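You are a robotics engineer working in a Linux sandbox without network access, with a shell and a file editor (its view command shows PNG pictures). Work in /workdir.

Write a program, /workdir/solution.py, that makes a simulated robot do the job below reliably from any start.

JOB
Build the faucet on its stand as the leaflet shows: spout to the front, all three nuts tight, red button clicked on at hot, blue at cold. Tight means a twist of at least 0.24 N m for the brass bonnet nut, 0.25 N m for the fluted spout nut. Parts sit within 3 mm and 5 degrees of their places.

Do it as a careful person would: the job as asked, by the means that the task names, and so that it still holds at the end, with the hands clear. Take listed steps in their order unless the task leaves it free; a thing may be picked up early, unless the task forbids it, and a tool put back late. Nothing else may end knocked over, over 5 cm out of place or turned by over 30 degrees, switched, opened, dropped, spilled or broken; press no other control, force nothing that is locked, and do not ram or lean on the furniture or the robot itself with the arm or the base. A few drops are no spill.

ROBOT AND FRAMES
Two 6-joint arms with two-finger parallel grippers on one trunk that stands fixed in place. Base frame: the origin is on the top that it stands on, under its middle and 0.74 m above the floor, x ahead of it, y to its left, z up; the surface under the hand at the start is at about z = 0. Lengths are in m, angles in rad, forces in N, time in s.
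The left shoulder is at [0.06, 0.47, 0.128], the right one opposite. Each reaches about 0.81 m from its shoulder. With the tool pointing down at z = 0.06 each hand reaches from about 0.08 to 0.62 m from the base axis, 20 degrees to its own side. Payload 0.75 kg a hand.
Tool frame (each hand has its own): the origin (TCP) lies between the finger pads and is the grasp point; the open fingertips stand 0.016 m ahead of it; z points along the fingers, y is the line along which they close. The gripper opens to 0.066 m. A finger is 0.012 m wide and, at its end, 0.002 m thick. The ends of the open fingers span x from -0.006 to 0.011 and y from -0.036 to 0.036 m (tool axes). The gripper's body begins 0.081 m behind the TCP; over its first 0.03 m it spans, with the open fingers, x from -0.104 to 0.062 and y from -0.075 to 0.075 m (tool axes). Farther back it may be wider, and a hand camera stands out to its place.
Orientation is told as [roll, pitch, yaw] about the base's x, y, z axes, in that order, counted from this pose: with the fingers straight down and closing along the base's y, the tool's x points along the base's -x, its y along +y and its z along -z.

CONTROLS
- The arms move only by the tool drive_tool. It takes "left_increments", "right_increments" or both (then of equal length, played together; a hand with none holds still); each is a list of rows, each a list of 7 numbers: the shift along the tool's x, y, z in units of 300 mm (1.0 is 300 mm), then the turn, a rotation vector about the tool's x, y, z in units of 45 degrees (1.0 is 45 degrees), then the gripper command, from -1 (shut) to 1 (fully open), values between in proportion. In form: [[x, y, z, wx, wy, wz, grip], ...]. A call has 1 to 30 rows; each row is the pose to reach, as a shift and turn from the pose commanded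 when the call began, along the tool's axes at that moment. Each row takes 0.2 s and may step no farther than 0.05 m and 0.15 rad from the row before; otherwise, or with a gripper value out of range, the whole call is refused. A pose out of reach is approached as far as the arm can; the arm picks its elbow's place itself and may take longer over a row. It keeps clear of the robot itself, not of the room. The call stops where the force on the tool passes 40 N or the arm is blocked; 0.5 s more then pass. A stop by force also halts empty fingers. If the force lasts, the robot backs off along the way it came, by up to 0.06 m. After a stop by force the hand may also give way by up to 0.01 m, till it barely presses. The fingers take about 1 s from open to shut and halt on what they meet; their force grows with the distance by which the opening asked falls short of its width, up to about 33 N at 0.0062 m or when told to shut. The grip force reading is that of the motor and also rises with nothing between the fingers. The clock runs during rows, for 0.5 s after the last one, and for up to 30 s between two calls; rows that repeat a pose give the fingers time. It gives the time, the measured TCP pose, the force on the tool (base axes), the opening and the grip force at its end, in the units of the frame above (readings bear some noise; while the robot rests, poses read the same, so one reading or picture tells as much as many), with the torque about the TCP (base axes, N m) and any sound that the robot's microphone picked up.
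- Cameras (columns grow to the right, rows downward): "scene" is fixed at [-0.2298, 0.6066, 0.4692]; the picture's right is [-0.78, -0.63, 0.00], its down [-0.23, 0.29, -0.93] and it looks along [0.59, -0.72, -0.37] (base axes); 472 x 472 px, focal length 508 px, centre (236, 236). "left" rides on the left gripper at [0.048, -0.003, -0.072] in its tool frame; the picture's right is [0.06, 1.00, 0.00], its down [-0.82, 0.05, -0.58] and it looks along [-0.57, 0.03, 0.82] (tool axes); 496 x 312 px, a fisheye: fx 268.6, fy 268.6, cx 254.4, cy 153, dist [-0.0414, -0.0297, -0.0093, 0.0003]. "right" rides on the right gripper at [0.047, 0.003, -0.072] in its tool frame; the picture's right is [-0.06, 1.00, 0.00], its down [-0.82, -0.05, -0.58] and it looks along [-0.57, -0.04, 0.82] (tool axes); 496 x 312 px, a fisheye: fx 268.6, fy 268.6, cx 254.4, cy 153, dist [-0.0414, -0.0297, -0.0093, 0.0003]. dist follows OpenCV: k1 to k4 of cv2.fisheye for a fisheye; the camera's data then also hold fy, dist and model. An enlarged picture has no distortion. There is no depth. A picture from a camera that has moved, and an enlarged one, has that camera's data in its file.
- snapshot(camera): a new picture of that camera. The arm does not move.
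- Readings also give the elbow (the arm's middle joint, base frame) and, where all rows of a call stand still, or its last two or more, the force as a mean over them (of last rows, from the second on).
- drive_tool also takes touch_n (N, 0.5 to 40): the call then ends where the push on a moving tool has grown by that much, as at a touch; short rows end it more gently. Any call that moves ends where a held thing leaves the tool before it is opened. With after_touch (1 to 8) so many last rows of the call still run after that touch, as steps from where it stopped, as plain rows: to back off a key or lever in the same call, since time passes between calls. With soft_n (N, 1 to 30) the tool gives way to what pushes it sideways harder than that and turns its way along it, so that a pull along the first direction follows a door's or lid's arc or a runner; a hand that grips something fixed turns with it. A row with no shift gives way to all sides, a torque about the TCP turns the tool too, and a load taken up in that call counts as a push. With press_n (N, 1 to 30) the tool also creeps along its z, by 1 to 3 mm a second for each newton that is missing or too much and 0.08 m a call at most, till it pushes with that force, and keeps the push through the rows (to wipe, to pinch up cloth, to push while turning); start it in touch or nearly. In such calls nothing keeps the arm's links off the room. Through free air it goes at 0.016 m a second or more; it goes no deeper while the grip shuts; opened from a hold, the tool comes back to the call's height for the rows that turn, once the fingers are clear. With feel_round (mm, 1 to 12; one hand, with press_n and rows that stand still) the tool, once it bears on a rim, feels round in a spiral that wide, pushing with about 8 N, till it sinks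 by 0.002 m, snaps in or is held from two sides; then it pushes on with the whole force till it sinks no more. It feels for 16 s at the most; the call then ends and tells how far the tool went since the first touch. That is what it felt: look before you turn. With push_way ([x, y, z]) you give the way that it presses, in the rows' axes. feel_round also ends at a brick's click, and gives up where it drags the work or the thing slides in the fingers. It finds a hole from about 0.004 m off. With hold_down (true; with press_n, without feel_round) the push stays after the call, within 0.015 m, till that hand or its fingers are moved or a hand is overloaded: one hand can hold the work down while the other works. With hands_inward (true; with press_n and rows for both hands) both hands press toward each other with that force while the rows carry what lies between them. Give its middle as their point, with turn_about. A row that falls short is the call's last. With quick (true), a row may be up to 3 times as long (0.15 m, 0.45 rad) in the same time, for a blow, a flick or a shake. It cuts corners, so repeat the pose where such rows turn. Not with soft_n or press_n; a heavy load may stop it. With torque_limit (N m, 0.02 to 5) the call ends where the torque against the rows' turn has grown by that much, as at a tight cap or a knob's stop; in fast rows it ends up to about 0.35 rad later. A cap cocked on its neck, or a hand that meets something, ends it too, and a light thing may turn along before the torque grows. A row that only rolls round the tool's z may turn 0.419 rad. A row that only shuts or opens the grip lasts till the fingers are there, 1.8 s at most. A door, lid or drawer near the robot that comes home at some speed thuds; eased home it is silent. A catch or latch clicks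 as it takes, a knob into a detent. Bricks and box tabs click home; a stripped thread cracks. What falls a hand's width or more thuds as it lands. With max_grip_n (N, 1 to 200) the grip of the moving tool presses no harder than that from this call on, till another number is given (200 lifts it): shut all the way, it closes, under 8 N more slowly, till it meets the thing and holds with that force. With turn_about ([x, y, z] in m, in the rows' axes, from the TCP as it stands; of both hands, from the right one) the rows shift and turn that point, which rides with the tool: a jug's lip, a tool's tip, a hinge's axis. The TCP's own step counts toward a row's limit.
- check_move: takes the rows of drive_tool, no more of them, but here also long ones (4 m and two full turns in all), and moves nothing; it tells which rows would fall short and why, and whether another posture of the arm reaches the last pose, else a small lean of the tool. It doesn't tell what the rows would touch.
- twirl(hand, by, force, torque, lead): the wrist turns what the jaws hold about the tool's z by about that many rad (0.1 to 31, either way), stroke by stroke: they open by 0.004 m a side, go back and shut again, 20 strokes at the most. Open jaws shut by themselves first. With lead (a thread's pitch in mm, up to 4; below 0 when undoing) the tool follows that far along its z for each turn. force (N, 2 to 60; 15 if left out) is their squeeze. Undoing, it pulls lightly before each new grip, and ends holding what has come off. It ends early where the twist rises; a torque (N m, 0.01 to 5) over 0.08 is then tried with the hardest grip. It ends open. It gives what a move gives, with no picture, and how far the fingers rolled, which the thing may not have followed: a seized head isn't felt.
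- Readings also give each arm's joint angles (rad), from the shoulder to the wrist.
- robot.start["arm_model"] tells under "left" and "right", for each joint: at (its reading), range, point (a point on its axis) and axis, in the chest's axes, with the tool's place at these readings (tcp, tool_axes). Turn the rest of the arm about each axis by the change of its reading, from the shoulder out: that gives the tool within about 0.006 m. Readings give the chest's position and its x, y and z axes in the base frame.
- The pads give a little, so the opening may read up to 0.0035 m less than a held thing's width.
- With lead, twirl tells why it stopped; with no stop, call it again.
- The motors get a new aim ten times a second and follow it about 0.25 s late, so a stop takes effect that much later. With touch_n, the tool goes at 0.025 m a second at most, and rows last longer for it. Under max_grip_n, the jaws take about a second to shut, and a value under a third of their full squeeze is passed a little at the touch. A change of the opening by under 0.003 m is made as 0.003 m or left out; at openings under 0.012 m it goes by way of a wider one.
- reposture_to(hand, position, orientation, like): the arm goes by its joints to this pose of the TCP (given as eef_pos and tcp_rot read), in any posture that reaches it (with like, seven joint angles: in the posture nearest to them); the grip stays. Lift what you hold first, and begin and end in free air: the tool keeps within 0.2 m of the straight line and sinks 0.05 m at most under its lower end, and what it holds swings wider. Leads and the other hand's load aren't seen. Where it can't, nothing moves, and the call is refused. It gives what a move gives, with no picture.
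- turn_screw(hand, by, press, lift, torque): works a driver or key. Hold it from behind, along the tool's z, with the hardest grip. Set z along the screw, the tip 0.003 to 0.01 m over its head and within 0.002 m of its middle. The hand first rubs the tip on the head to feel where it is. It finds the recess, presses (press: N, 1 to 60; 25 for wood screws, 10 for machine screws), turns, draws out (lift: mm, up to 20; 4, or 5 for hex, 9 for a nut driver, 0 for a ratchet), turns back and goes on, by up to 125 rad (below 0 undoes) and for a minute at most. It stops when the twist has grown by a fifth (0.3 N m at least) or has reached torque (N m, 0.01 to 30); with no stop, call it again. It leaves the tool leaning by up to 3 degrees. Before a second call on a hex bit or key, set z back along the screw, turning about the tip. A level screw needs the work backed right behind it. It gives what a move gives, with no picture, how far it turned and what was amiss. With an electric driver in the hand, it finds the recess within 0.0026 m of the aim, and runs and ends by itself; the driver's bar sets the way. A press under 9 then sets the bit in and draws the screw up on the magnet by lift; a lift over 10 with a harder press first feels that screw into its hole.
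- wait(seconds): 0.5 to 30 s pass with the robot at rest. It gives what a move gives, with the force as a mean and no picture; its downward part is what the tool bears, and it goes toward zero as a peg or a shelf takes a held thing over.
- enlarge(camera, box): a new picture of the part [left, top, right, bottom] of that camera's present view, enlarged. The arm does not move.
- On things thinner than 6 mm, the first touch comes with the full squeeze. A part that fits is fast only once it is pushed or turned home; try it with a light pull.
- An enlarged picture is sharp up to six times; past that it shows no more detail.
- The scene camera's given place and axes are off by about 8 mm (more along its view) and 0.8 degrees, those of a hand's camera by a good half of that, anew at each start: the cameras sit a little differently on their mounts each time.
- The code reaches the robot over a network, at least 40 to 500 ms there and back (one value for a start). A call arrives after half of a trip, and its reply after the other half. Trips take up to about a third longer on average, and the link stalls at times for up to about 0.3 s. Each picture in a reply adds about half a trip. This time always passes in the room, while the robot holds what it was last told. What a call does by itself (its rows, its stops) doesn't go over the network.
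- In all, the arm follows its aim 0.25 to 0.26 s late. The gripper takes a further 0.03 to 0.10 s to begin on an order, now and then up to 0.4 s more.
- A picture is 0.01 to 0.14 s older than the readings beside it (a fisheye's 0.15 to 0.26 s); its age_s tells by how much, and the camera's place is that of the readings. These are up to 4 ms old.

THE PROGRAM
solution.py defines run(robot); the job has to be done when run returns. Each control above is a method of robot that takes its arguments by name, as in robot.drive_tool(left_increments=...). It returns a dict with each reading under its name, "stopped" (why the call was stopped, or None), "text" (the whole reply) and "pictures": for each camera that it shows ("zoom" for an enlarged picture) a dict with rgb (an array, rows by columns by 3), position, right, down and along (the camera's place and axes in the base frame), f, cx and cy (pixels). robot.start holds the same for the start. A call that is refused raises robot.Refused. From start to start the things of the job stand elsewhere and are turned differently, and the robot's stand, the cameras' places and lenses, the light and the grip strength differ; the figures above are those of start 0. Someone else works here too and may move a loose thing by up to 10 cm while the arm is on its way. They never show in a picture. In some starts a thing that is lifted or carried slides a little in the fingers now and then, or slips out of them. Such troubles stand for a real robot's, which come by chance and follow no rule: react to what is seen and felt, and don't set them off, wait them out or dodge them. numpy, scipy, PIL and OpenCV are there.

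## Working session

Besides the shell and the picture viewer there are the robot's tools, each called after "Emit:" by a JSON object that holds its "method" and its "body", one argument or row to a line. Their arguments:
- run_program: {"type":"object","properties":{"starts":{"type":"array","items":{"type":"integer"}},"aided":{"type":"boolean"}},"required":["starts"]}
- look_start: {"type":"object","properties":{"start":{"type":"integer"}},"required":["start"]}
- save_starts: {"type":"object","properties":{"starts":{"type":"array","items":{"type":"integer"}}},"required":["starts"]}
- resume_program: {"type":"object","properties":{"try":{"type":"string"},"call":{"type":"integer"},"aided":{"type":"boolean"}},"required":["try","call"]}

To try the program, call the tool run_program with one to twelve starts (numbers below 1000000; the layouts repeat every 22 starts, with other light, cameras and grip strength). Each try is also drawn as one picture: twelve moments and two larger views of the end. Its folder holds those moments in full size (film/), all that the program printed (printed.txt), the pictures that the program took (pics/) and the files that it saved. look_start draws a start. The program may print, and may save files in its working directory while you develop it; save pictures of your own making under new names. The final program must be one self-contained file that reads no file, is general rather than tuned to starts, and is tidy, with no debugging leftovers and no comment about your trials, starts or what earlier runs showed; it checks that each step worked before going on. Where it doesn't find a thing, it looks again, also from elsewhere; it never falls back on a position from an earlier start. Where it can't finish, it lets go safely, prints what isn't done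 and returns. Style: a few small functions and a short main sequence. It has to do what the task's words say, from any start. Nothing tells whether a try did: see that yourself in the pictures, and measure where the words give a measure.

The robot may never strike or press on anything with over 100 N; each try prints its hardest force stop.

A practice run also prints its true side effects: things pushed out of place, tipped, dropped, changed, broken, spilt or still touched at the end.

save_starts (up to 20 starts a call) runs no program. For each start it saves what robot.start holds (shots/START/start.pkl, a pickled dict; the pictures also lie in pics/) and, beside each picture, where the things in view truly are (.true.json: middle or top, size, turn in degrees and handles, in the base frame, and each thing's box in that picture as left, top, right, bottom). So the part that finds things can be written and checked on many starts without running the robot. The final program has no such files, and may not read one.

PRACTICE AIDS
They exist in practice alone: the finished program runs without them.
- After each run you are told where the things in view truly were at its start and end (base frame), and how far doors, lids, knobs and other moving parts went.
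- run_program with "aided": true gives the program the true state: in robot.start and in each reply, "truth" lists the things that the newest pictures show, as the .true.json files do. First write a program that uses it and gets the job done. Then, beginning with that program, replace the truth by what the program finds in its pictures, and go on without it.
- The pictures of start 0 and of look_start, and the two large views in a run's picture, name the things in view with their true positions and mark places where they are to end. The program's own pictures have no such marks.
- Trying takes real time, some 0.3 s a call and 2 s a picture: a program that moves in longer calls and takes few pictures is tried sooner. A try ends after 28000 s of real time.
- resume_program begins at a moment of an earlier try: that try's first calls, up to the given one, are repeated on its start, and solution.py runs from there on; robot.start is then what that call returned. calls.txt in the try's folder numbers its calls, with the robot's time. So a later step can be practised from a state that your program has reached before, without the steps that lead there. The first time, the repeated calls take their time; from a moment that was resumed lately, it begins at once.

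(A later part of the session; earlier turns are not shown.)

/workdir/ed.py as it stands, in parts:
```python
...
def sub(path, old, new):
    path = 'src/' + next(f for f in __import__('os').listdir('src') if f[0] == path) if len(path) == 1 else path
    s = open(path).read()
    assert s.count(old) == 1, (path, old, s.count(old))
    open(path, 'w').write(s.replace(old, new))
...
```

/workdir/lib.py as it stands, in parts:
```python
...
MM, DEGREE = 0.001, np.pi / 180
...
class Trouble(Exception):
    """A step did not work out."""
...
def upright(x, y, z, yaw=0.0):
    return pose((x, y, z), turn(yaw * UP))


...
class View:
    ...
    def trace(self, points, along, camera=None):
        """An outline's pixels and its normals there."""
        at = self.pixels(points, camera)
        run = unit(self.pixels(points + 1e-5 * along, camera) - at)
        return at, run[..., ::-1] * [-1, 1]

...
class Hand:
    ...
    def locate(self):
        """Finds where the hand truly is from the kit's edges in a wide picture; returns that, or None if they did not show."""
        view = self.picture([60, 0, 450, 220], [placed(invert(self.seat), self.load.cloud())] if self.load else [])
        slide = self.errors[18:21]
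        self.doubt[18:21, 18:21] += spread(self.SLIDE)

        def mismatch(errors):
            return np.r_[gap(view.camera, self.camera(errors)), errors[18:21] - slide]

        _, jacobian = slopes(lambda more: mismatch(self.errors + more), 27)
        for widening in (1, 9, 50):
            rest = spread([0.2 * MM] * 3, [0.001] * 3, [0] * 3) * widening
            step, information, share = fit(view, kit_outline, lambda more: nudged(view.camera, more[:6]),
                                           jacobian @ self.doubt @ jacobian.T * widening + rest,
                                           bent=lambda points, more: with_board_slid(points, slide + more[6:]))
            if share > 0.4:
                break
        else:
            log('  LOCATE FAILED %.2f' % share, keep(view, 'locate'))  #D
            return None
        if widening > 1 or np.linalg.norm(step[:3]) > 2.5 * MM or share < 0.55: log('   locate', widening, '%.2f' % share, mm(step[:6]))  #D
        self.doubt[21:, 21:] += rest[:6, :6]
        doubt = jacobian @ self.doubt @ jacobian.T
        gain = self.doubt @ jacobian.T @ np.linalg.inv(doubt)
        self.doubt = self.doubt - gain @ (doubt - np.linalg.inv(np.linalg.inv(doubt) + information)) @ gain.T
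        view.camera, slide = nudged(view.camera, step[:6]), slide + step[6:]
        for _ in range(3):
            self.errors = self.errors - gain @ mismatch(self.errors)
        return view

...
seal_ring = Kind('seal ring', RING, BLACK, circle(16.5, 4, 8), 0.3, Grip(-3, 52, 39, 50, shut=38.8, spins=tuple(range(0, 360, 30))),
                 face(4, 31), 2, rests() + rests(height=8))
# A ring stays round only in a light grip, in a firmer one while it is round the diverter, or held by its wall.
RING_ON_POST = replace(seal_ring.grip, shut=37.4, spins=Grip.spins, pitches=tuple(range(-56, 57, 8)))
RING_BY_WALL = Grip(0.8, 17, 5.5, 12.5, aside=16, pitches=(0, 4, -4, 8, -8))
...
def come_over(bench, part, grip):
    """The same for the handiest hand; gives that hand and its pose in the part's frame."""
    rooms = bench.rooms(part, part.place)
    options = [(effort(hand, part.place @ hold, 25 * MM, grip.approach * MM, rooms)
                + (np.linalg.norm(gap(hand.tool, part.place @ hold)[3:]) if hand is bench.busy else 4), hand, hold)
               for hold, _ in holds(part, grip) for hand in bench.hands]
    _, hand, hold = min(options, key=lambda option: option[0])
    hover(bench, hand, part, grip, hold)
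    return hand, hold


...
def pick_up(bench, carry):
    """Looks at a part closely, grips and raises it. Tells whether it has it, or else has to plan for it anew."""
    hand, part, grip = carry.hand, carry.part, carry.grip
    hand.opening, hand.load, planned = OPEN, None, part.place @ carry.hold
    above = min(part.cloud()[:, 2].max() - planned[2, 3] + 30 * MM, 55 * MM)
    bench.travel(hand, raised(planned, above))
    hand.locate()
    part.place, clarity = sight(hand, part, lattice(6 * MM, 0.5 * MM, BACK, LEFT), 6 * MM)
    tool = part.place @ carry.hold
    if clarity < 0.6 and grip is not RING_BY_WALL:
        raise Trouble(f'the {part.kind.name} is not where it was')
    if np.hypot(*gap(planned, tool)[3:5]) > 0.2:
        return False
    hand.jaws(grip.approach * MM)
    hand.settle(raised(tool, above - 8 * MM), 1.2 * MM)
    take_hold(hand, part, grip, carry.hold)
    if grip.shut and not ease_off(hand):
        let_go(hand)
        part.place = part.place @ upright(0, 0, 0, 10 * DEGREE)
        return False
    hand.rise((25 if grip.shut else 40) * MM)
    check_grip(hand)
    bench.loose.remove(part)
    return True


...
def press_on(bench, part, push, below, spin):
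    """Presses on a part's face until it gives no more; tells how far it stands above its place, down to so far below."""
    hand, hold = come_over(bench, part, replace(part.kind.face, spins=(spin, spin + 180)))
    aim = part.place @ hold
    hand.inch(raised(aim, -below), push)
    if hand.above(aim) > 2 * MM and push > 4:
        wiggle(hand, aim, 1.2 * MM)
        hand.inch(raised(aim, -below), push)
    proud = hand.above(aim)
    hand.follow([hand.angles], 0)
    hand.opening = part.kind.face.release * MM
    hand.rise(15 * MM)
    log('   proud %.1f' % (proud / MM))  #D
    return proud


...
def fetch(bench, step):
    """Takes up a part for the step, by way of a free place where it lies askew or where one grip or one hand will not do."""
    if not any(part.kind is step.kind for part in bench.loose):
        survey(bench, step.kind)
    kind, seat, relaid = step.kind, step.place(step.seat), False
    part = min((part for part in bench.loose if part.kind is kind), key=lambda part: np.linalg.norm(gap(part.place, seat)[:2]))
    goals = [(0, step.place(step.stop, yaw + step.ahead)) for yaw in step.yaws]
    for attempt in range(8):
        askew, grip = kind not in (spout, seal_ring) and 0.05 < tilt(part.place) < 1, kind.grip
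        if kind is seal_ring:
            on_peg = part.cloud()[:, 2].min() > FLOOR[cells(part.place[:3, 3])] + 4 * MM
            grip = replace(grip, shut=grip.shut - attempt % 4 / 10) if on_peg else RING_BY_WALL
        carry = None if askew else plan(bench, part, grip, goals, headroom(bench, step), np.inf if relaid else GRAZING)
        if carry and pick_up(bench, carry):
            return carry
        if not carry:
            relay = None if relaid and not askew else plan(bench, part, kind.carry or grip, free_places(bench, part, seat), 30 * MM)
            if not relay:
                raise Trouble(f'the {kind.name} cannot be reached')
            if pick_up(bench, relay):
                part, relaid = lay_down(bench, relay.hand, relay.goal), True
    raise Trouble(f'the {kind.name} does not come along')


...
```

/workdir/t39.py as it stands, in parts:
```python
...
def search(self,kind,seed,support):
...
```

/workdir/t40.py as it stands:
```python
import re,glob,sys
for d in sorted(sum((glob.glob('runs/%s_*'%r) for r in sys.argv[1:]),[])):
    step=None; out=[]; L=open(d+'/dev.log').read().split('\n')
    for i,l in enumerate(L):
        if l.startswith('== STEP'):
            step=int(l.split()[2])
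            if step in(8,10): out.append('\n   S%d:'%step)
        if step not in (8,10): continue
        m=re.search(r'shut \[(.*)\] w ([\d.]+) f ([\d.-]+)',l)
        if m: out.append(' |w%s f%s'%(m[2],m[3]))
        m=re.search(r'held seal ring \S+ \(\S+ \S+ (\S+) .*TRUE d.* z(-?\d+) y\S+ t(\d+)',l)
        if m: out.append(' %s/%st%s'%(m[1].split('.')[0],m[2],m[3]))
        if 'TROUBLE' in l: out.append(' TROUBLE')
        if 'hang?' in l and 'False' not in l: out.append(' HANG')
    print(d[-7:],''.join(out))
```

View /workdir/v/a.png

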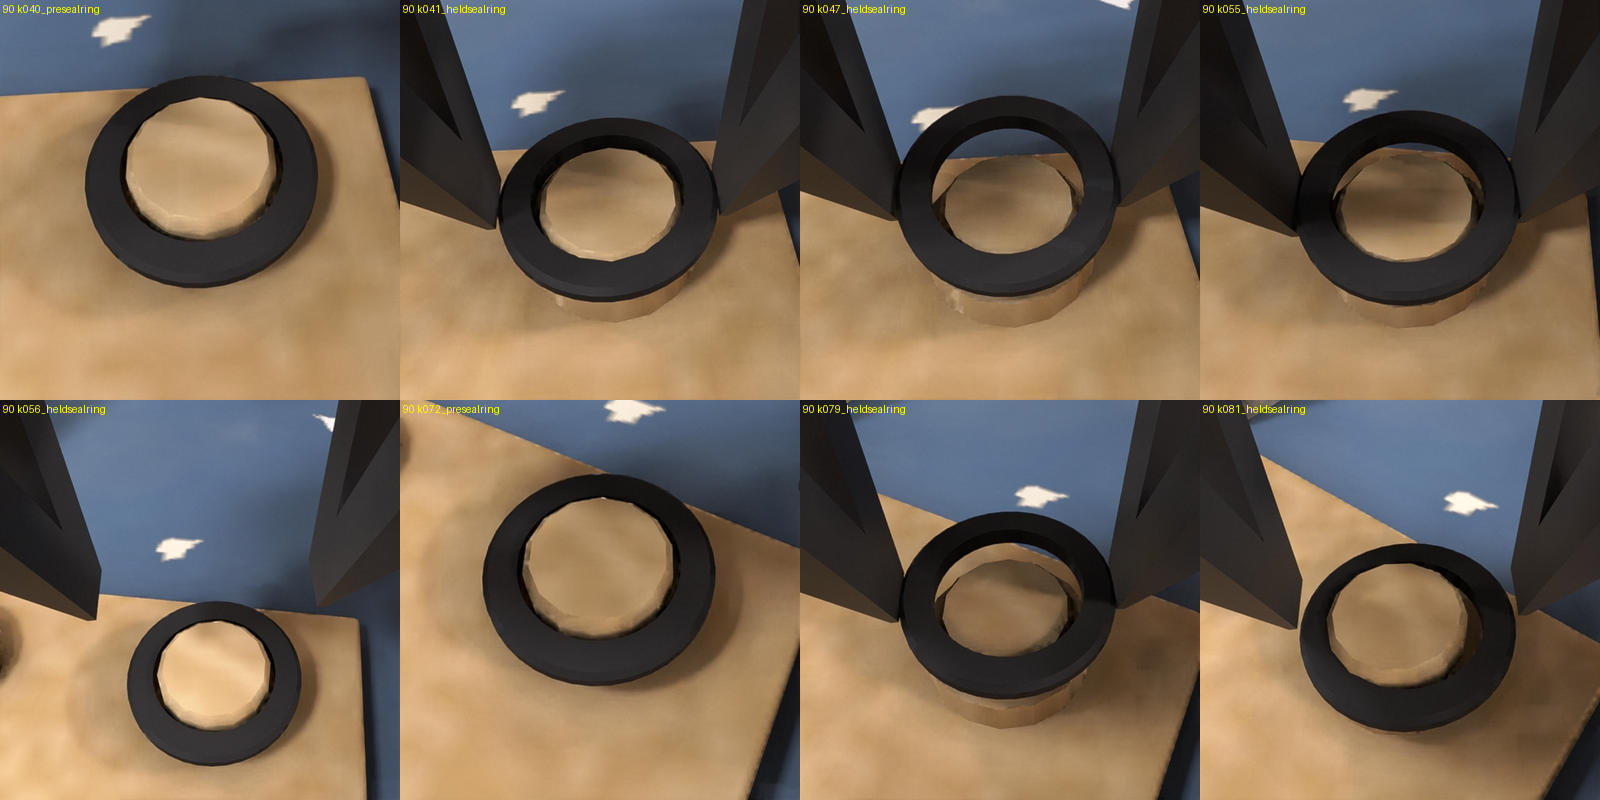

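```bash
cd /workdir && python3 t40.py 060 061 | cut -c1-260; ./st 064_start91 10 100 150 | grep -E "pre|reach|shut|up 24|held" | sed 's/slide.*//' | head -42; ./st 064_start88 10 20 150
```

```text
start58 
   S8: |w39.0 f0.3 28/28t0 71/71t0 138/139t1
   S10: |w38.9 f1.5 29/27t2 71/69t2 136/136t2
start59 
   S8: |w39.0 f0.7 27/27t0 68/68t1 136/135t0
   S10: |w39.0 f1.2 27/27t0 69/69t0 138/136t0
start60 
   S8: |w38.9 f0.1 25/23t2 |w38.9 f0.0 19/20t0 |w38.9 f0.0 19/20t0 |w38.6 f5.3 TROUBLE |w38.8 f1.3 26/26t0 69/70t0 137/137t0
   S10: |w38.9 f0.7 27/26t0 66/20t0 TROUBLE |w38.9 f1.0 27/28t0 69/70t1 137/138t0
start61 
   S8: |w38.9 f0.3 27/28t0 69/70t0 136/137t0
   S10: |w38.9 f0.1 29/29t0 70/70t1 137/137t0
start62 
   S8: |w39.0 f0.1 28/28t1 68/69t1 135/135t0
   S10: |w39.0 f1.4 27/27t0 69/69t0 138/138t0
start63 
   S8: |w38.9 f0.8 26/27t0 66/66t0 137/137t0
   S10: |w38.9 f0.3 26/25t2 64/60t7 136/131t7
start64 
   S8: |w39.0 f0.1 27/25t1 62/20t0 TROUBLE |w39.0 f0.0 19/20t0 |w39.0 f0.0 19/20t0 |w39.0 f0.1 20/20t0 |w38.5 f4.4 27/24t4 TROUBLE |w39.0 f0.6 27/23t6 63/57t9 136/130t9
   S10: |w39.0 f1.3 28/29t1 65/65t1 135/136t0
start65 
   S8: |w38.9 f0.9 27/24t3 66/61t5 TROUBLE |w39.0 f0.6 27/28t0 66/67t0 133/134t0
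   S10: |w38.9 f0.9 27/28t0 65/66t1 134/134t1
start66 
   S8: |w38.9 f0.4 28/27t2 69/68t2 134/134t1
   S10: |w38.9 f1.0 26/26t0 69/70t0 133/134t0
start67 
   S8: |w38.9 f0.0 29/29t0 68/68t1 137/136t0
   S10: |w38.9 f1.2 23/24t0 |w38.9 f0.0 19/20t0 |w38.9 f0.1 18/20t0 |w38.5 f6.6 TROUBLE |w38.9 f0.0 28/29t0 67/68t0 136/136t0
start68 
   S8: |w39.0 f1.1 28/29t0 67/67t1 138/138t0 |w36.9 f30.9 127/120t28 187/101t40 TROUBLE TROUBLE TROUBLE
   S10: TROUBLE |w39.0 f1.1 26/25t0 56/54t4 136/134t3
start69 
start70 
   S8: |w38.9 f0.2 26/27t0 68/69t1 134/135t0
   S10: |w38.9 f1.5 29/29t0 71/71t1 136/135t0
start71 
   S8: |w38.9 f0.1 27/28t0 67/68t0 136/136t0
   S10: |w38.9 f0.1 26/27t0 62/63t0 133/133t1
start72 
   S8: |w38.9 f0.1 28/29t0 67/67t0 137/136t0
   S10: |w38.9 f1.3 23/25t0 |w38.7 f0.1 18/20t0 |w38.7 f0.1 18/20t0 |w38.5 f6.9 TROUBLE |w38.7 f0.6 18/20t0 |w38.9 f1.0 26/19t10 62/20t0 TROUBLE |w38.7 f0.1 18/20t0 |w38.9 f0.3 26/27t0 63/63t0 136/135t0
start73 
   S8: |w38.9 f0.0 18/20t0 |w38.9 f0.1 18/20t0 |w38.9 f0.0 18/20t0 |w38.5 f5.3 22/24t1 |w38.1 f3.7 TROUBLE |w38.9 f0.0 19/20t0 |w38.9 f0.0 19/20t0 |w38.9 f0.8 28/29t0 68/69t0 137/137t0
   S10: |w38.9 f1.4 17/20t0 |w38.5 f0.0 18/20t0 |w38.5 f0.2 18/20t0 |w38.5 f7.0 TROUBLE |w38.5 f0.0 18/20t0 |w38.9 f0.7 32/32t1 70/69t1 135/133t0
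start74 
   S8: |w38.9 f1.1 27/28t0 70/70t0 137/137t0
   S10: |w38.9 f1.6 27/27t1 70/69t1 137/137t0
start75 
   S8: |w38.9 f0.8 26/25t0 59/60t0 137/138t1
   S10: |w39.1 f0.0 30/30t1 68/68t1 138/139t0 TROUBLE |w37.8 f2.8 119/110t27 TROUBLE |w37.4 f7.9 119/109t30 |w38.6 f6.0 119/109t31 TROUBLE |w38.4 f5.1 120/107t37 |w38.9 f6.4 123/109t35 |w37.8 f1.4 128/116t32 168/155t32 13/16t8 TROUBLE |w37.4 f0.7 11/12t0 44/44
start76 
   S8: |w39.1 f0.1 26/27t0 67/68t0 138/138t1 TROUBLE |w38.4 f8.7 118/104t39 TROUBLE TROUBLE |w38.2 f3.5 122/113t30 TROUBLE TROUBLE TROUBLE TROUBLE
start77 
start78 
   S8: |w39.0 f0.1 28/28t0 66/67t0 138/137t1
   S10: |w39.0 f0.1 27/26t0 65/65t0 139/137t1
start79 
   S8: |w38.9 f0.0 26/27t0 65/65t0 137/137t1
   S10: |w38.9 f0.5 26/27t0 63/64t0 137/137t0
start80 
   S8: |w39.0 f0.1 26/22t5 68/64t5 138/135t4
   S10: |w38.9 f0.5 26/25t0 65/65t1 136/137t1
start81 
   S8: |w38.9 f0.1 18/20t0 |w38.9 f0.1 18/20t0 |w38.9 f0.1 29/20t0 |w38.5 f5.3 TROUBLE |w38.9 f0.1 23/24t2 |w38.9 f0.1 18/20t0 |w39.2 f0.1 29/20t0 |w38.5 f4.3 TROUBLE |w38.9 f0.1 28/20t0 |w38.9 f0.0 28/28t0 72/71t0 135/135t0
   S10: |w38.9 f1.4 27/27t0 69/69t0 136/135t0
 pre seal ring k040 (151.9 -314.9 20.7 y-0 t0.8) moved [-0.1 1.1 0.7 0. ] c 0.33 TRUE d[-0.9 -0.1 -0.7] z20 y0 t0 
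 reach [-0.2 -0.5 0.2 -0.2 -0. -0. ] [12.2 2.7 -1.5]
 shut [-0.4 -0.8 0.4] w 38.9 f 1.1
 up 24 -0.7/-6~0.3 2.3/-8~0.1 [-0.1 0. ]
 held seal ring k041 (151.6 -315.6 22.4 y0 t1.1) moved [-0.5 -0.4 -4.6 -0. ] c 0.30 TRUE d[-0.6 0.6 0.6] z23 y0 t0 
 pre seal ring k042 (152.1 -315.3 20.5 y10 t0.5) moved [0.3 -0.4 -0.2 -0. ] c 0.33 TRUE d[-1.2 0.3 -0.5] z20 y0 t0 
 reach [0.3 -0.2 0.1 -0. 0.3 0. ] [-5.3 -0.8 1.7]
 shut [0.7 -0.2 0.2] w 38.9 f 0.1
 up 24 -1.2/-8~0.2 1.8/-8~0.4 4.6/-8~0.3 [-0.3 -0.1]
 held seal ring k043 (151.5 -315.8 19.6 y10 t0.5) moved [-0.4 -0. -9.5 0. ] c 0.33 TRUE d[-0.6 -0.3 0.4] z20 y0 t0 
 pre seal ring k044 (152.3 -315.7 20.4 y20 t0.5) moved [0.2 -0.3 -0.1 0. ] c 0.31 TRUE d[-1.4 -0.3 -0.4] z20 y0 t0 
 reach [0.5 -0.1 0.5 0.1 -0.1 -0.2] [-4.4 -0.1 -4.2]
 shut [1.1 0.2 1.1] w 38.9 f 0.3
 up 24 0.1/-7~0.5 3.7/-7~0.6 [0.6 -0.1]
 held seal ring k045 (151.6 -316.2 20.4 y20 t2.1) moved [-1.4 -0.3 -7.7 -0. ] c 0.28 TRUE d[-0.7 0.2 -0.4] z20 y0 t0 
 pre seal ring k046 (151.6 -316.4 22.3 y31 t4.9) moved [-0.8 -0.7 1.9 0.6] c 0.29 TRUE d[-0.7 0.3 -2.3] z20 y0 t0 
 reach [0.3 -0.3 0.5 -0. -0.1 -0.4] [10.9 1.2 -2.7]
 shut [0.4 0.8 0.6] w 38.4 f 7.0
 up 24 -0.3/-7~0.9 3.4/-8~0.6 [0.6 -0. ]
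 held seal ring k047 (153.7 -314.9 24.0 y31 t1.4) moved [1.5 0.8 -5.8 -0.1] c 0.30 TRUE d[-2.7 -0.1 -4. ] z20 y-4 t0 
 pre seal ring k048 (151.6 -315.2 21.4 y41 t0.5) moved [0.1 1.2 -0.9 -0. ] c 0.33 TRUE d[-0.7 0.1 -1.4] z20 y-4 t0 
 reach [0.1 -0.3 -0.1 0.2 0.1 0. ] [-9.4 -1.3 0.9]
 shut [0.9 -0.4 0. ] w 39.0 f 0.0
 up 24 -1.6/-8~0.2 1.4/-8~0.2 3.8/-7~0.3 [0.3 0. ]
 held seal ring k049 (148.5 -316.1 28.3 y41 t3.9) moved [-3.5 -0.3 -1. -0. ] c 0.18 TRUE d[2.3 1. -8.2] z20 y-4 t0 
 pre seal ring k050 (152.2 -315.5 20.5 y51 t0.5) moved [0.5 -0.4 -0.9 -0. ] c 0.33 TRUE d[-1.2 0.5 -0.5] z20 y-4 t0 
 reach [0.3 0.9 0.6 0. 0.2 0. ] [-6.9 -1. -2. ]
 shut [0.8 0.8 1.1] w 39.0 f 0.0
 up 24 -2.4/-7~0.1 -0.2/-8~0.6 2.2/-7~0.4 [0.4 0.1]
 held seal ring k051 (151.7 -315.4 19.3 y51 t0.6) moved [-0.7 -0.4 -7.4 0. ] c 0.32 TRUE d[-0.7 0.3 0.7] z20 y-4 t0 
 pre seal ring k052 (152.1 -315.4 20.4 y61 t0.4) moved [-0. 0.1 -0.1 -0. ] c 0.32 TRUE d[-1.1 0.4 -0.4] z20 y-4 t0 
 reach [-0.2 -0.2 0.4 0.1 -0.4 -0.2] [2.2 0.3 4.9]
 shut [-0.8 -0.4 -0.6] w 39.0 f 0.0
 up 24 -1.5/-8~0.8 1.6/-7~0.7 4.9/-8~0.9 [0.9 -0.3]
 held seal ring k053 (151.6 -316.5 19.2 y61 t0.4) moved [-1.3 -0.3 -10.1 0. ] c 0.31 TRUE d[-0.7 0.5 0.8] z20 y-4 t0 
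 pre seal ring k054 (152.1 -316.4 20.4 y71 t0.5) moved [0. -0.9 -0. 0. ] c 0.32 TRUE d[-1.1 0.3 -0.4] z20 y-4 t0 
 reach [-0.2 0. 0.3 -0.1 -0. 0.2] [2.2 0.1 5.4]
 shut [-0.5 0. -0.3] w 38.0 f 0.0
 up 24 -0.4/-7~0.2 2.8/-8~0.4 [0.2 0.3]
 held seal ring k055 (151.8 -316.1 19.8 y71 t0.4) moved [-0.4 -0.3 -7.4 0. ] c 0.30 TRUE d[-0.9 0.1 0.2] z20 y-4 t0 
 pre seal ring k070 (152.2 -315.9 20.6 y0 t0.5) moved [0.2 0.1 0.6 0. ] c 0.31 TRUE d[-1.2 -0.1 -0.6] z20 y-4 t0 
 reach [-0. 0.2 -1.2 -0. 0.1 -0.3] [4.5 1.8 -5.1]
== STEP 10 seal ring y=0 call 758 t=1413 22:00:23 cpu 50 rss 432
 plan seal ring right 7.4 (152.9 -315.5 33.5 h30 l4) -> (0.5 0.9 131.0 h60 l4)
 pre seal ring k040 (152.3 -314.7 21.1 y-0 t1.0) moved [0.3 1.3 1.1 0. ] c 0.33 TRUE d[-2.3 -0.3 -1.1] z20 y0 t0 slide [0.2 -0.2]
 settle 0.7/1.5 0.9/-0.1
 settle 0.8/1.2 0.3/-0.1
 reach [0.3 0.1 -0.1 0.1 -0.1 0.1] [1.4 0.5 4.4]
 shut [0.2 -0.5 -0.7] w 38.9 f 1.9
 up 24 -0.6/-7~0.8 2.5/-7~0.5 [0.4 -0.3]
 held seal ring k041 (152.5 -315.9 27.5 y-0 t4.3) moved [-0.6 -0.5 -0.2 -0.5] c 0.22 TRUE d[-1.6 0.9 -2.5] z25 y0 t0 slide [0.2 -0.2]
 held seal ring k042 (154.2 -314.8 60.5 y-0 t0.3) moved [0.7 0.4 -4.6 -0. ] c 0.32 TRUE d[-2.2 -0.2 -0.5] z60 y0 t0 slide [0.2 -0.2]
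 TROUBLE the seal ring is not in the fingers
 held seal ring k043 (154.2 -314.8 60.5 y-0 t0.3) moved [0. 0. 0. 0.] c 0.33 TRUE d[-2.2 -0.2 0.5] z60 y0 t0 slide [0.2 -0.2]
 held seal ring k044 (-135.2 -221.8 13.9 y31 t0.4) moved [-0. -0.1 0.2 -0. ] c 0.40 TRUE d[-1.8 1.8 1.1] z14 y31 t1 slide [0.2 -0.2]
 #787 drive_tool: stopped in row 2 (right hand): the force on the tool passed its limit at 44 N
 sink 4 10.4/2~0.6 7.8/5~1.6 5.5/6~1.4 3.4/6~0.5 0.7/6~0.6 -1.1/10~0.1 -1.2/24~0.1 [0.1 0.1]
 laid (-134.9 -225.0 -1.0 y29 t0.3)
 restate [1.2 -0.7 0.6 0.1 0. 0. ] [1.5 4.3 0.6] True
 plan seal ring right 0.3 (-119.2 -230.4 17.3 h60 l0) -> (14.8 -6.4 134.8 h60 l0)
 pre seal ring k059 (-134.7 -224.3 0.6 y0 t0.1) moved [-0.7 -0.3 0.6 0. ] c 0.36 TRUE d[-1.3 1.3 -0.6] z0 y30 t0 slide [1.1 0.2]
 settle 0.6/-0.0
```

```bash
cd /workdir && cat > t41.py <<'E'
import re,glob,sys
R=[]
for d in sorted(sum((glob.glob('runs/%s_*'%r) for r in sys.argv[1:]),[])):
    L=open(d+'/dev.log').read().split('\n'); tr=open(d+'/trace.log').read().split('\n')
    shuts=[re.search(r'h(-?\d+) l(\d+).* w ([\d.]+)/([\d.]+)',l) for l in tr if re.search(r'rows 2 .* w [\d.]+/38\.[5-8] ',l)]
    cur=None
    for i,l in enumerate(L):
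        m=re.search(r'plan seal ring .*?\((\S+) (\S+) (\S+) h(-?\d+) l(\d+)',l)
        if m: cur=dict(run=d[-7:],h=int(m[4]),l=int(m[5]),y=float(m[2]),held=[]) if 30<float(m[3])<38 else None
        if cur is None: continue
        m=re.search(r'pre seal ring .*TRUE d\[(.*)\] z(\S+) y(\S+) t(\d+)',l)
        if m: cur['yaw']=float(m[3]); cur['d']=[float(x) for x in m[1].split()]
        m=re.search(r'shut \[(.*)\] w ([\d.]+) f ([\d.-]+)',l)
        if m and 'yaw' in cur: cur.update(w=float(m[2]),f=float(m[3]),off=[float(x) for x in m[1].split()]); R.append(cur)
        m=re.search(r'held seal ring .*TRUE d.* z(-?\d+) y\S+ t(\d+)',l)
        if m: cur['held'].append((int(m[1]),int(m[2])))
        if l.startswith('== STEP') or 'TROUBLE' in l: cur=None
import collections
G=collections.defaultdict(list)
for r in R:
    ok='+' if len(r['held'])>1 and r['held'][1][0]>45 else '~' if r['held'] and r['held'][0][0]>21 else '-' if r['held'] else '?'
    G[round((r['h']-r['yaw'])%90)].append('%s%.1f/%.1f'%(ok,r['w']-38,r['f']))
for k in sorted(G): print(k,' '.join(G[k]))
E
python3 t41.py 059 060 061 064
```

```text
0 +1.0/0.0 +0.9/1.4 +1.0/1.2 ~0.9/0.1 +0.9/0.3 +1.0/0.1 +1.0/1.4 ~1.0/0.1 +0.9/0.9 +0.9/0.4 -0.9/0.0 ~0.5/5.3 -0.9/1.4 ?0.5/7.0 +0.9/1.6 +0.9/0.5 -0.9/0.1 +0.9/1.4 +1.2/0.2 +1.2/0.0 +1.0/0.1 +1.0/1.1 +1.1/0.0 +0.9/1.1 ~0.9/0.2 +0.9/1.2 +1.0/0.9 +0.9/1.1 ~0.8/0.1 +0.8/1.4 +0.9/0.9 +1.0/0.1 +1.1/0.0 -1.1/0.1 ~0.9/2.4 +1.0/0.0 +1.1/0.5 +0.9/1.1 +1.0/0.1 +0.9/0.6
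3 ~0.9/0.3
4 +0.9/0.8
5 -1.0/0.0
7 -1.0/0.0 ?0.5/4.3 ~0.5/1.3
8 -0.9/0.0
9 -0.9/0.0 -0.9/0.1 -1.1/0.0 -0.9/0.2
10 -0.9/0.0 -0.7/0.1 -0.9/0.1 -0.9/0.1
11 -0.5/0.0
13 -0.9/0.1
14 +0.9/0.2
15 +0.9/1.5 -0.5/0.0 -1.0/0.0 -0.0/0.0
16 +1.1/0.0
17 -1.0/0.1
18 -0.9/0.0 -0.9/0.1
19 -0.9/0.0 -0.8/0.0 -1.1/0.0 -0.9/0.1
20 -0.9/0.1 -0.7/0.1 -0.9/0.0 ?0.1/3.7 -0.9/0.3
21 -0.5/0.2
23 -1.2/0.1
24 -1.1/0.1
25 -0.9/1.0 -0.6/2.7 -1.0/0.0 -1.2/0.5
27 -0.8/0.1
28 +0.9/0.1 ~0.9/0.1
29 +0.9/0.1
30 +0.8/1.1 +0.9/0.1 ~0.9/1.5 +1.0/0.7 ~0.9/0.7 +0.9/0.1 +0.9/0.8 +0.9/1.0 +0.9/0.0 ~0.9/1.2 ?0.5/6.6 +0.9/0.0 ~0.9/1.3 +0.9/1.1 +1.0/0.1 +1.0/0.1 +0.9/0.0 +0.9/1.9 +1.0/1.7 -1.1/0.4 ~0.9/1.1 -0.4/7.0
31 +0.9/0.3 ?0.5/6.9
32 +0.8/1.9
34 -1.1/0.0 -1.1/0.0 -1.0/0.1
35 +0.7/1.5
36 +1.0/0.6
39 +0.8/1.3 -0.8/0.0
42 +1.0/1.1 -0.9/0.1
43 +0.9/0.1
44 +0.9/1.0 -0.7/0.6 +1.0/0.1
45 +1.0/0.3 +1.0/1.3 +0.9/0.9 +1.0/1.1 +0.9/1.5 +0.9/0.1 +0.9/0.8 -0.0/0.0 -1.0/0.1
46 +0.9/0.5
47 -0.7/0.1
60 +1.1/0.0
67 +0.9/0.3
70 +0.9/0.0
74 +1.0/0.6
75 -1.1/0.2
79 -1.1/0.0
81 +0.9/0.7
83 +1.1/0.1
87 ~0.5/4.4
88 ?0.6/5.3 -1.0/0.0 ?0.5/5.3
89 ~1.1/1.0
```

```bash
cd /workdir && cat >> t41.py <<'E'
print()
G=collections.defaultdict(list)
for r in R:
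    ok='+' if len(r['held'])>1 and r['held'][1][0]>45 else '~' if r['held'] and r['held'][0][0]>21 else '-' if r['held'] else '?'
    G[round((r['h']-r['yaw'])%30)].append('%s%.1f/%.1f(%d,%d)'%(ok,r['w']-38,r['f'],r['h'],r['yaw']))
for k in sorted(G):
    if 5<k<25: print(k,' '.join(G[k]))
E
python3 t41.py 059 060 061 064 | sed -n '/^$/,$p'; grep -n -A3 -B1 "plan seal ring" runs/060_start59/dev.log | cut -c1-170
```

```text
6 +1.0/0.6(0,54)
7 -1.0/0.0(10,3) +0.9/0.3(10,33) ?0.5/4.3(0,-7) ~0.5/1.3(10,3)
8 -0.9/0.0(10,2)
9 +0.8/1.3(0,51) -0.9/0.0(0,-9) -0.9/0.1(10,1) -0.8/0.0(40,1) -1.1/0.0(10,1) -0.9/0.2(10,1)
10 -0.9/0.0(10,0) -0.7/0.1(10,0) -0.9/0.1(10,0) +0.9/0.0(10,30) -0.9/0.1(10,0)
11 -0.5/0.0(10,-1)
12 +1.0/1.1(0,48) -0.9/0.1(30,-12)
13 +0.9/0.1(0,47) -0.9/0.1(10,-3)
14 +0.9/1.0(0,46) +1.0/0.6(0,16) +0.9/0.2(30,16) -0.7/0.6(30,-14) +1.0/0.1(0,46)
15 +1.0/0.3(0,45) +0.9/1.5(30,15) +1.0/1.3(0,45) +0.9/0.9(0,45) +1.0/1.1(0,45) +0.9/1.5(0,45) +0.9/0.1(0,45) -0.5/0.0(0,-15) +0.9/0.8(0,45) -1.1/0.2(-10,5) -0.0/0.0(40,-5) -1.0/0.0(11,-4) -0.0/0.0(11,-4) -1.0/0.1(40,-5)
16 +1.1/0.0(30,14) +0.9/0.5(0,44)
17 -1.0/0.1(20,3) -0.7/0.1(30,-17)
18 -0.9/0.0(20,2) -0.9/0.1(20,2)
19 -0.9/0.0(10,-9) -0.8/0.0(20,1) -1.1/0.0(20,1) -0.9/0.1(20,1) -1.1/0.0(-10,1)
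20 -0.9/0.1(20,0) -0.7/0.1(20,0) -0.9/0.0(20,0) ?0.1/3.7(10,-10) -0.9/0.3(20,0)
21 -0.5/0.2(20,-1) +0.9/0.7(10,19)
23 +1.1/0.1(30,37) -1.2/0.1(20,-3)
24 -1.1/0.1(30,6)
206-== STEP 8 seal ring y=0 call 711 t=1516 16:22:11 cpu 75 rss 428
207:  plan seal ring right 8.2 (150.2 -246.0 33.9 h-0 l8) -> (0.1 0.2 131.4 h60 l8)
208-   pre seal ring k061 (151.6 -245.7 20.0 y-0 t0.0) moved [ 1.6  0.3  0.  -0. ] c 0.35 TRUE d[-0.6  0.7 -0. ] z20 y0 t0 slide [0.  0.1]
209-   settle 1.3/-0.0 1.0/1.2 0.9/-0.2
210-   settle 1.6/-0.8 0.5/0.5
--
245-== STEP 10 seal ring y=0 call 850 t=1772 16:28:50 cpu 81 rss 428
246:  plan seal ring right 6.7 (150.9 -315.5 33.5 h30 l4) -> (0.5 0.9 131.0 h60 l4)
247-   pre seal ring k069 (151.8 -315.2 20.0 y0 t0.0) moved [ 1.8  0.8 -0.   0. ] c 0.36 TRUE d[-0.9  0.2  0. ] z20 y0 t0 slide [0.  0.1]
248-   settle 1.7/-0.7 0.4/-0.5
249-   settle 1.5/-1.4 1.2/0.6 0.9/1.0 0.3/-1.6
```

```bash
cd /workdir && grep -l max_grip_n *.py src_bak*/*.py 2>/dev/null | tr '\n' ' '; grep -n max_grip_n *.py | grep -v "^lib\|^solution" | cut -c1-200 | head -20; ls *.md notes* 2>/dev/null; cat x8.py
```

```text
x2.py x3.py x4.py x2.py:29:            hand.opening = 0; hand.send([hand.order], max_grip_n=force); hand.send([hand.order] * 4)
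x2.py:37:            hand.opening = 52 * MM; hand.send([hand.order], max_grip_n=200); hand.rise(30 * MM)
x3.py:26:            hand.opening = 0; hand.send([hand.order], max_grip_n=force); hand.send([hand.order] * 4)
x3.py:34:            hand.opening = 52 * MM; hand.send([hand.order], max_grip_n=200); hand.rise(30 * MM)
x4.py:60:    hand.opening = 0; hand.send([hand.order], max_grip_n=force); hand.send([hand.order] * 3); state(hand, 'shut', tool)
x4.py:66:    hand.opening = 52 * MM; hand.send([hand.order], max_grip_n=200); hand.rise(30 * MM); state(hand, 'end', tool, part.place)

# experiment: levelling of cocked rings, the wall grip, and how dropped parts land
_put_on, _set_on, _count = put_on, set_on, [0]
K = int(os.getcwd().split('start')[-1]) if 'start' in os.getcwd() else 0
def set_on(hand, goal, step, above):
    global OFFSET
    OFFSET = np.zeros(6)
    if step.kind is seal_ring:
        _count[0] += 1
        a = K * 1.1 + _count[0] * 2.3
        if _count[0] == 1: OFFSET = (1.7 + 0.35 * (K % 4)) * MM * np.r_[np.cos(a), np.sin(a), 0, 0, 0, 0]
        log('== put', _count[0], mm(OFFSET)[:2])
    return _set_on(hand, goal, step, above)
_trace_call, CAP_CALLS = trace_call, [9999]
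def trace_call(h, batch):
    _trace_call(h, batch)
    if h.robot.n > CAP_CALLS[0]: CAP_CALLS[0] = 9999; raise SystemError('too many calls')
_getattr, DROP = Spy.__getattr__, [None]
def _dropping(self, name):
    f = _getattr(self, name)
    def call(**kw):
        if name == 'drive_tool' and DROP[0]:
            hand, share = DROP[0]; rows = kw.get(hand.side + '_increments', [])
            if len(rows) > 10:
                for row in rows[int(share * len(rows)):]: row[6] = 1.0
                hand.opening, DROP[0] = OPEN, None
        return f(**kw)
    return call
Spy.__getattr__ = _dropping
def tidy_up(bench):
    with suppress(Trouble): open_hand(bench.busy)
def run(robot):
    robot = Spy(robot); bench = Bench(robot); find_stand(bench); calibrate(bench)
    robot.x0 = 0.289 if bench.hands[0].kit[0, 3] < 0.34 else 0.389
    rng = np.random.default_rng(K)
    try:
        CAP_CALLS[0] = 420
        for k in (0, 7): checkpoint(bench, STEPS[k]); do_step(bench, STEPS[k])
        CAP_CALLS[0] = robot.n + 280
        checkpoint(bench, STEPS[8]); do_step(bench, STEPS[8]); log('== DONE')
        CAP_CALLS[0] = robot.n + 280; _count[0] = 10
        checkpoint(bench, STEPS[10])
        for attempt in range(6):
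            ring = next(p for p in bench.loose if p.kind is seal_ring)
            relay = plan(bench, ring, replace(seal_ring.grip, shut=38.8 - attempt % 4 / 10), free_places(bench, ring, STEPS[10].place(0)), 30 * MM)
            if pick_up(bench, relay):
                lay_down(bench, relay.hand, relay.goal); log('== LAID'); break
        do_step(bench, replace(STEPS[10], seat=60)); log('== DONE')
    except Exception as t:
        log('GAVE UP', traceback.format_exc()[-400:]); tidy_up(bench)
    CAP_CALLS[0] = 9999
    for k in (5 + K % 2, 11, 12 + K // 2 % 2, 14 + K % 2, 16 + K // 2 % 2, 3 + K % 2, (1, 2, 9)[K % 3]):
        step = STEPS[k]
        try:
            if not any(p.kind is step.kind for p in bench.loose): continue
            carry = fetch(bench, step); hand = carry.hand; share = rng.uniform(0.25, 0.7)
            goal = raised(carry.goal, headroom(bench, step)) @ invert(hand.load.place)
            DROP[0] = hand, share; log('== DROP', step.kind.name, '%.2f' % share)
            with suppress(Trouble): bench.travel(hand, goal)
            hand.load, DROP[0] = None, None
        except Exception as t:
            log('NO DROP', repr(t)); tidy_up(bench)
    log('== LOOK'); things = {}
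    for back, out in ((0, 0), (-0.07, -0.06)):
        for hand in sorted(bench.hands, key=lambda hand: hand is not bench.busy):
            for x, y, inward, lean in VIEWPOINTS:
                with suppress(Trouble):
                    view = bench.look_from(hand, x + back, y + out, 0.19, inward, lean)
                    if view: keep(view, 'after%d' % (back < 0))
                    for t in robot.truth['things'] if isinstance(robot.truth, dict) else robot.truth: things[t['name'], tuple(np.round(t['centre'], 2))] = t
    pickle.dump(dict(things=list(things.values()), x0=robot.x0, fitted=[(p.kind.name, p.place) for p in bench.fitted]), open('after.pkl', 'wb'))
    checkpoint(bench, STEPS[17])
```

```bash
cd /workdir && cp -r src src_bak8 && cat ed.py && python3 - <<'E'
from ed import *
sub('c', "        for widening in (1, 9, 50):\n", "        for widening, least in ((1, 0.4), (9, 0.7)):\n")
sub('c', "            if share > 0.4:\n", "            if share > least:\n")
sub('f', """    _, hand, hold = min(options, key=lambda option: option[0])
""", """    cost, hand, hold = min(options, key=lambda option: option[0])
    if cost == np.inf:
        raise Trouble(f'the {part.kind.name} cannot be reached on its post')
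""")
sub('g', "replace(part.kind.face, spins=(spin, spin + 180)))", "replace(part.kind.face, spins=np.add.outer((spin, spin + 180), (0, 15, -15, 30, -30)).flat[:]))")
sub('g', """        part.place = part.place @ upright(0, 0, 0, 10 * DEGREE)
""", """        hand.mishaps.append(tool)
""")
sub('d', """RING_ON_POST = """, """# It is not quite round, so a light grip holds only across some of its diameters.
RING_ON_PEG = [replace(seal_ring.grip, shut=shut, spins=tuple(range(spin, 360, 30)))
               for spin, shut in ((0, 38.8), (0, 38.8), (0, 38.8), (7, 38.8), (23, 38.8), (15, 38.8), (11, 38.5), (19, 38.5))]
RING_ON_POST = """)
sub('h', "replace(grip, shut=grip.shut - attempt % 4 / 10) if on_peg", "RING_ON_PEG[attempt] if on_peg")
E
cat t37.py t38.py t39.py
```

```text
import re
def sub(path, old, new):
    path = 'src/' + next(f for f in __import__('os').listdir('src') if f[0] == path) if len(path) == 1 else path
    s = open(path).read()
    assert s.count(old) == 1, (path, old, s.count(old))
    open(path, 'w').write(s.replace(old, new))
def fun(path, name, new):
    """Replaces a whole function or method."""
    path = 'src/' + next(f for f in __import__('os').listdir('src') if f[0] == path)
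    s = open(path).read()
    m = list(re.finditer(r'^( *)def %s\(' % name, s, re.M)); assert len(m) == 1, (name, len(m)); m = m[0]
    e = re.compile(r'\n+(?= {0,%d}\S)' % len(m[1])).search(s, m.end())
    open(path, 'w').write(s[:m.start()] + new.strip('\n') + (s[e.start():] if e else '\n'))
# general finder
from t36 import *
from scipy.ndimage import gaussian_filter, maximum_filter
BONNET2 = Shape(Solid((13, 0), (16, 0), (16, 20), (14.4, 22), (4.7, 22), (4.7, 18.5), (13, 18.5), plain=(1, 2, 3, 6)),
               wires=[hexagon(32, 0), hexagon(32, 20), hexagon(29.2, 22), *zip(hexagon(32, 0)[1:], hexagon(32, 20)[1:])])
DOME2 = Shape(Solid((23.5, 0), (26.3, 0), (26.3, 2), (24.2, 4), (23.8, 24), (22.7, 30), (19.5, 34.2), (15, 36.5), (4.9, 38), (4.9, 33), (16, 33),(21,26),
                   smooth=(4, 5, 6, 7), plain=[11]))
SH={bonnet_nut:BONNET2,dome:DOME2}
SPINS={bonnet_nut:(0,30),handle:(0,22,45,67)}
def tumbles(step,spins,most=180):
    return [turn(yaw*UP)@turn(pitch*DEGREE*LEFT)@turn(spin*DEGREE*UP) for pitch in np.arange(0,most+1,step)
            for yaw in np.linspace(0,2*np.pi,int(360*np.sin(pitch*DEGREE)/step)+1,endpoint=False) for spin in spins]
def lumps(self,kind,heights,n=6):
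    images,levels=[coloured(tone,kind.colour) for tone in self.tones],np.arange(2,90,4)*MM
    volume=np.zeros((*X.shape,len(levels)),np.float32)
    for k,z in enumerate(levels):
        votes,voters=self.gathered(images,np.full(X.shape,z))
        volume[...,k]=(votes/(voters+1))**2*(z>heights)
    r=0.6*np.ptp(kind.shape.cloud[:,0])/2
    volume=gaussian_filter(volume,[r/CELL,r/CELL,r/(8*MM)])
    peaks=np.argwhere((volume==maximum_filter(volume,(11,11,7)))&(volume>0))
    peaks=sorted(peaks,key=lambda p:-volume[tuple(p)])[:n]
    return [(np.array([XS[i],YS[j],levels[k]]),volume[i,j,k]) for i,j,k in peaks]
def best_near(self,shape,core,middle,axes,shifts):
    feet=middle-axes@core+shifts; c=self.clarity(shape,pose(rotation=axes),feet); k=c.argmax()
    return c[k],middle+shifts[k],axes
def polish(self,shape,core,s):
    for size in (2,2,1,1,0.5):
        s=max((best_near(self,shape,core,s[1],turn(v*size*1.2*MM/np.linalg.norm(shape.cloud-core,axis=1).max())@s[2],lattice(size*MM,size*MM,BACK,LEFT,UP)) for v in [0*UP,*np.eye(3),*-np.eye(3)]),key=lambda s:s[0])
    return s
def search(self,kind,seed):
    shape=SH.get(kind,kind.shape); core=shape.cloud.mean(0) if kind is not cartridge else 16*MM*UP
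    W=tumbles(10 if kind is cartridge else 18,SPINS.get(kind,(0,)),90 if kind in (gasket,seal_ring,handle) else 180)
    S=sorted((best_near(self,shape,core,seed,axes,lattice(9*MM,3*MM,BACK,LEFT,UP)) for axes in W),key=lambda s:-s[0])
    P=[polish(self,shape,core,s) for s in S[:4]]
    return [(c,Part(kind,pose(m-a@core,a))) for c,m,a in sorted(P,key=lambda s:-s[0])]
CASES={58:[cartridge,handle],59:[gasket,bonnet_nut],60:[cartridge,handle],61:[seal_ring,gasket,bonnet_nut,dome],62:[gasket,dome],63:[cartridge,dome],64:[handle,dome,bonnet_nut],66:[gasket,cartridge,bonnet_nut,handle],67:[gasket,cartridge,bonnet_nut,dome,handle],68:[red_button,bonnet_nut,dome],69:[gasket,cartridge,dome],70:[cartridge,handle]}
if __name__=='__main__':
  kinds={k.name:k for k in KINDS}
  for s in map(int,sys.argv[1:]):
    views,T,fitted=scene(s); seen=Survey(views); loose=[Part(kinds[n],p) for n,p in pickle.load(open('/tmp/first%s.pkl'%s,'rb'))]
    for kind in CASES[s]:
        t0=time.time()
        known=[p for p in loose if p.kind is not kind and judge(p,T)[:3]!='BAD']+fitted
        heights=np.maximum.reduce([FLOOR,LEAFLET+(LEAFLET>0),swollen(relief(np.vstack([POSTS,*[p.cloud() for p in known]])),2*MM)])
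        L=lumps(seen,kind,heights); out=[]
        for seed,v in L:
            c,p=search(seen,kind,seed)[0]
            d=min([np.linalg.norm(t[1]-seed) for t in T if t[0] is kind] or [9])/MM
            out.append((c,'%.2f %s%s[v%.2f d%.0f]'%(c,judge(p,T) if d<30 else 'x','' if d>30 else ' t%.0f'%np.degrees(tilt(p.place)),v,d)))
        print(s,kind.name,[t[2] for t in T if t[0] is kind],'%.0fs'%(time.time()-t0),'; '.join(o[1] for o in sorted(out,reverse=True)[:4]),flush=True)
# seeds by change detection
from t37 import *
def olds(s): return [load(f)[0] for f in sorted(glob.glob('runs/063_start%s/k*_wide.pkl'%s))[:14]]
def changes(self,old):
    out=[]
    for view,tone in zip(self.views,self.tones):
        before=min(old,key=lambda o:np.linalg.norm(gap(o.camera,view.camera)))
        corners=view.eye*[1,1,0]+circle(0.05,0.02,4)
        H=cv2.getPerspectiveTransform(*(v.pixels(corners).astype(np.float32) for v in (before,view)))
        was=cv2.warpPerspective(tones(before),H,tone.shape[1::-1])
        out.append(np.linalg.norm(cv2.GaussianBlur(tone-was,None,1.0)*[1,1,0.5],axis=2))
    return out
def lumps(self,kind,heights,changed,n=5):
    images,levels=[coloured(tone,kind.colour)&(c>18) for tone,c in zip(self.tones,changed)],np.arange(2,90,4)*MM
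    volume=np.zeros((*X.shape,len(levels)),np.float32)
    for k,z in enumerate(levels):
        votes,voters=self.gathered(images,np.full(X.shape,z))
        volume[...,k]=(votes/(voters+1))**2*(z>heights)
    r=0.5*np.ptp(kind.shape.cloud[:,0])/2
    volume=gaussian_filter(volume,[r/CELL,r/CELL,r/(6*MM)])
    peaks=np.argwhere((volume==maximum_filter(volume,(11,11,7)))&(volume>0))
    peaks=sorted(peaks,key=lambda p:-volume[tuple(p)])[:n]
    return [(np.array([XS[i],YS[j],levels[k]]),volume[i,j,k]) for i,j,k in peaks]
if __name__=='__main__':
  kinds={k.name:k for k in KINDS}
  for s in map(int,sys.argv[1:]):
    views,T,fitted=scene(s); seen=Survey(views); loose=[Part(kinds[n],p) for n,p in pickle.load(open('/tmp/first%s.pkl'%s,'rb'))]
    changed=changes(seen,olds(s))
    if s==67: cv2.imwrite('v/a.png',np.vstack([np.hstack([views[k].rgb[::-1,::-1,::-1] for k in (0,1,7)]),np.hstack([np.dstack([np.clip(changed[k]*7,0,255)]*3)[::-1,::-1] for k in (0,1,7)])]))
    for kind in CASES[s]:
        known=[p for p in loose if p.kind is not kind and judge(p,T)[:3]!='BAD']+fitted
        heights=np.maximum.reduce([FLOOR,LEAFLET+(LEAFLET>0),swollen(relief(np.vstack([POSTS,*[p.cloud() for p in known]])),2*MM)])
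        out=[]
        for seed,v in lumps(seen,kind,heights,changed):
            t=min([t for t in T if t[0] is kind],key=lambda t:np.linalg.norm(t[1]-seed)); d=np.linalg.norm(t[1]-seed)/MM
            out.append('%.2f %s'%(v,'t%d d%s'%(t[2],((seed-t[1])/MM).round()) if d<35 else 'x%s'%(seed/MM).round()))
        print(s,kind.name,[t[2] for t in T if t[0] is kind],'; '.join(out).replace('. ',' ').replace('.]',']').replace('  ',' '),flush=True)
# change seeds + supported poses
from t38 import *
import t38
XY=lattice(14*MM,2*MM,BACK,LEFT)
def polish(self,shape,core,s):
    for size in (2,2,1,1,0.5):
        s=max((best_near(self,shape,core,s[1],turn(v*size*1.2*MM/np.linalg.norm(shape.cloud-core,axis=1).max())@s[2],lattice(size*MM,size*MM,BACK,LEFT,UP)) for v in [0*UP,*np.eye(3),*-np.eye(3)]),key=lambda s:s[0])
    return s
def search(self,kind,seed,support):
    shape=SH.get(kind,kind.shape); core=shape.cloud.mean(0) if kind is not cartridge else 16*MM*UP
    W=tumbles(9 if kind is cartridge else 15,SPINS.get(kind,(0,)),90 if kind in (gasket,seal_ring,handle) else 180)
    S=[]; seed=seed*[1,1,0]; cloud=shape.cloud[::len(shape.cloud)//200+1]
    for axes in W:
        points=(cloud-core)@axes.T+seed
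        z=(support[cells(points+XY[:,None])]-points[:,2]).max(1)
        S.append(best_near(self,shape,core,seed,axes,np.vstack([XY+(z[:,None]+h*MM)*UP for h in (0,4,8)])))
    S=sorted(S,key=lambda s:-s[0])
    P=[polish(self,shape,core,s) for s in S[:6]]
    return [(c,Part(kind,pose(m-a@core,a))) for c,m,a in sorted(P,key=lambda s:-s[0])]
if __name__=='__main__':
  kinds={k.name:k for k in KINDS}
  for s in map(int,sys.argv[1:]):
    views,T,fitted=scene(s); seen=Survey(views); loose=[Part(kinds[n],p) for n,p in pickle.load(open('/tmp/first%s.pkl'%s,'rb'))]
    changed=changes(seen,olds(s))
    for kind in CASES[s]:
        t0=time.time()
        known=[p for p in loose if p.kind is not kind and judge(p,T)[:3]!='BAD']+fitted
        heights=np.maximum.reduce([FLOOR,LEAFLET+(LEAFLET>0),swollen(relief(np.vstack([POSTS,*[p.cloud() for p in known]])),2*MM)])
        support=np.maximum(FLOOR,relief(fitted[0].cloud())-2*MM)
        out=[]
        for seed,v in lumps(seen,kind,heights,changed,4):
            R=search(seen,kind,seed,support); c,p=R[0]
            d=min([np.linalg.norm(t[1]-mid(p)) for t in T if t[0] is kind] or [9])/MM
            out.append((c,'%.2f %s[v%.2f]'%(c,judge(p,T)+' t%.0f'%np.degrees(tilt(p.place)) if d<30 else 'x%s'%(mid(p)/MM).round().astype(int),v)))
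        print(s,kind.name,[t[2] for t in T if t[0] is kind],'%.0fs'%(time.time()-t0),'; '.join(o[1] for o in sorted(out,reverse=True)[:3]),flush=True)
```

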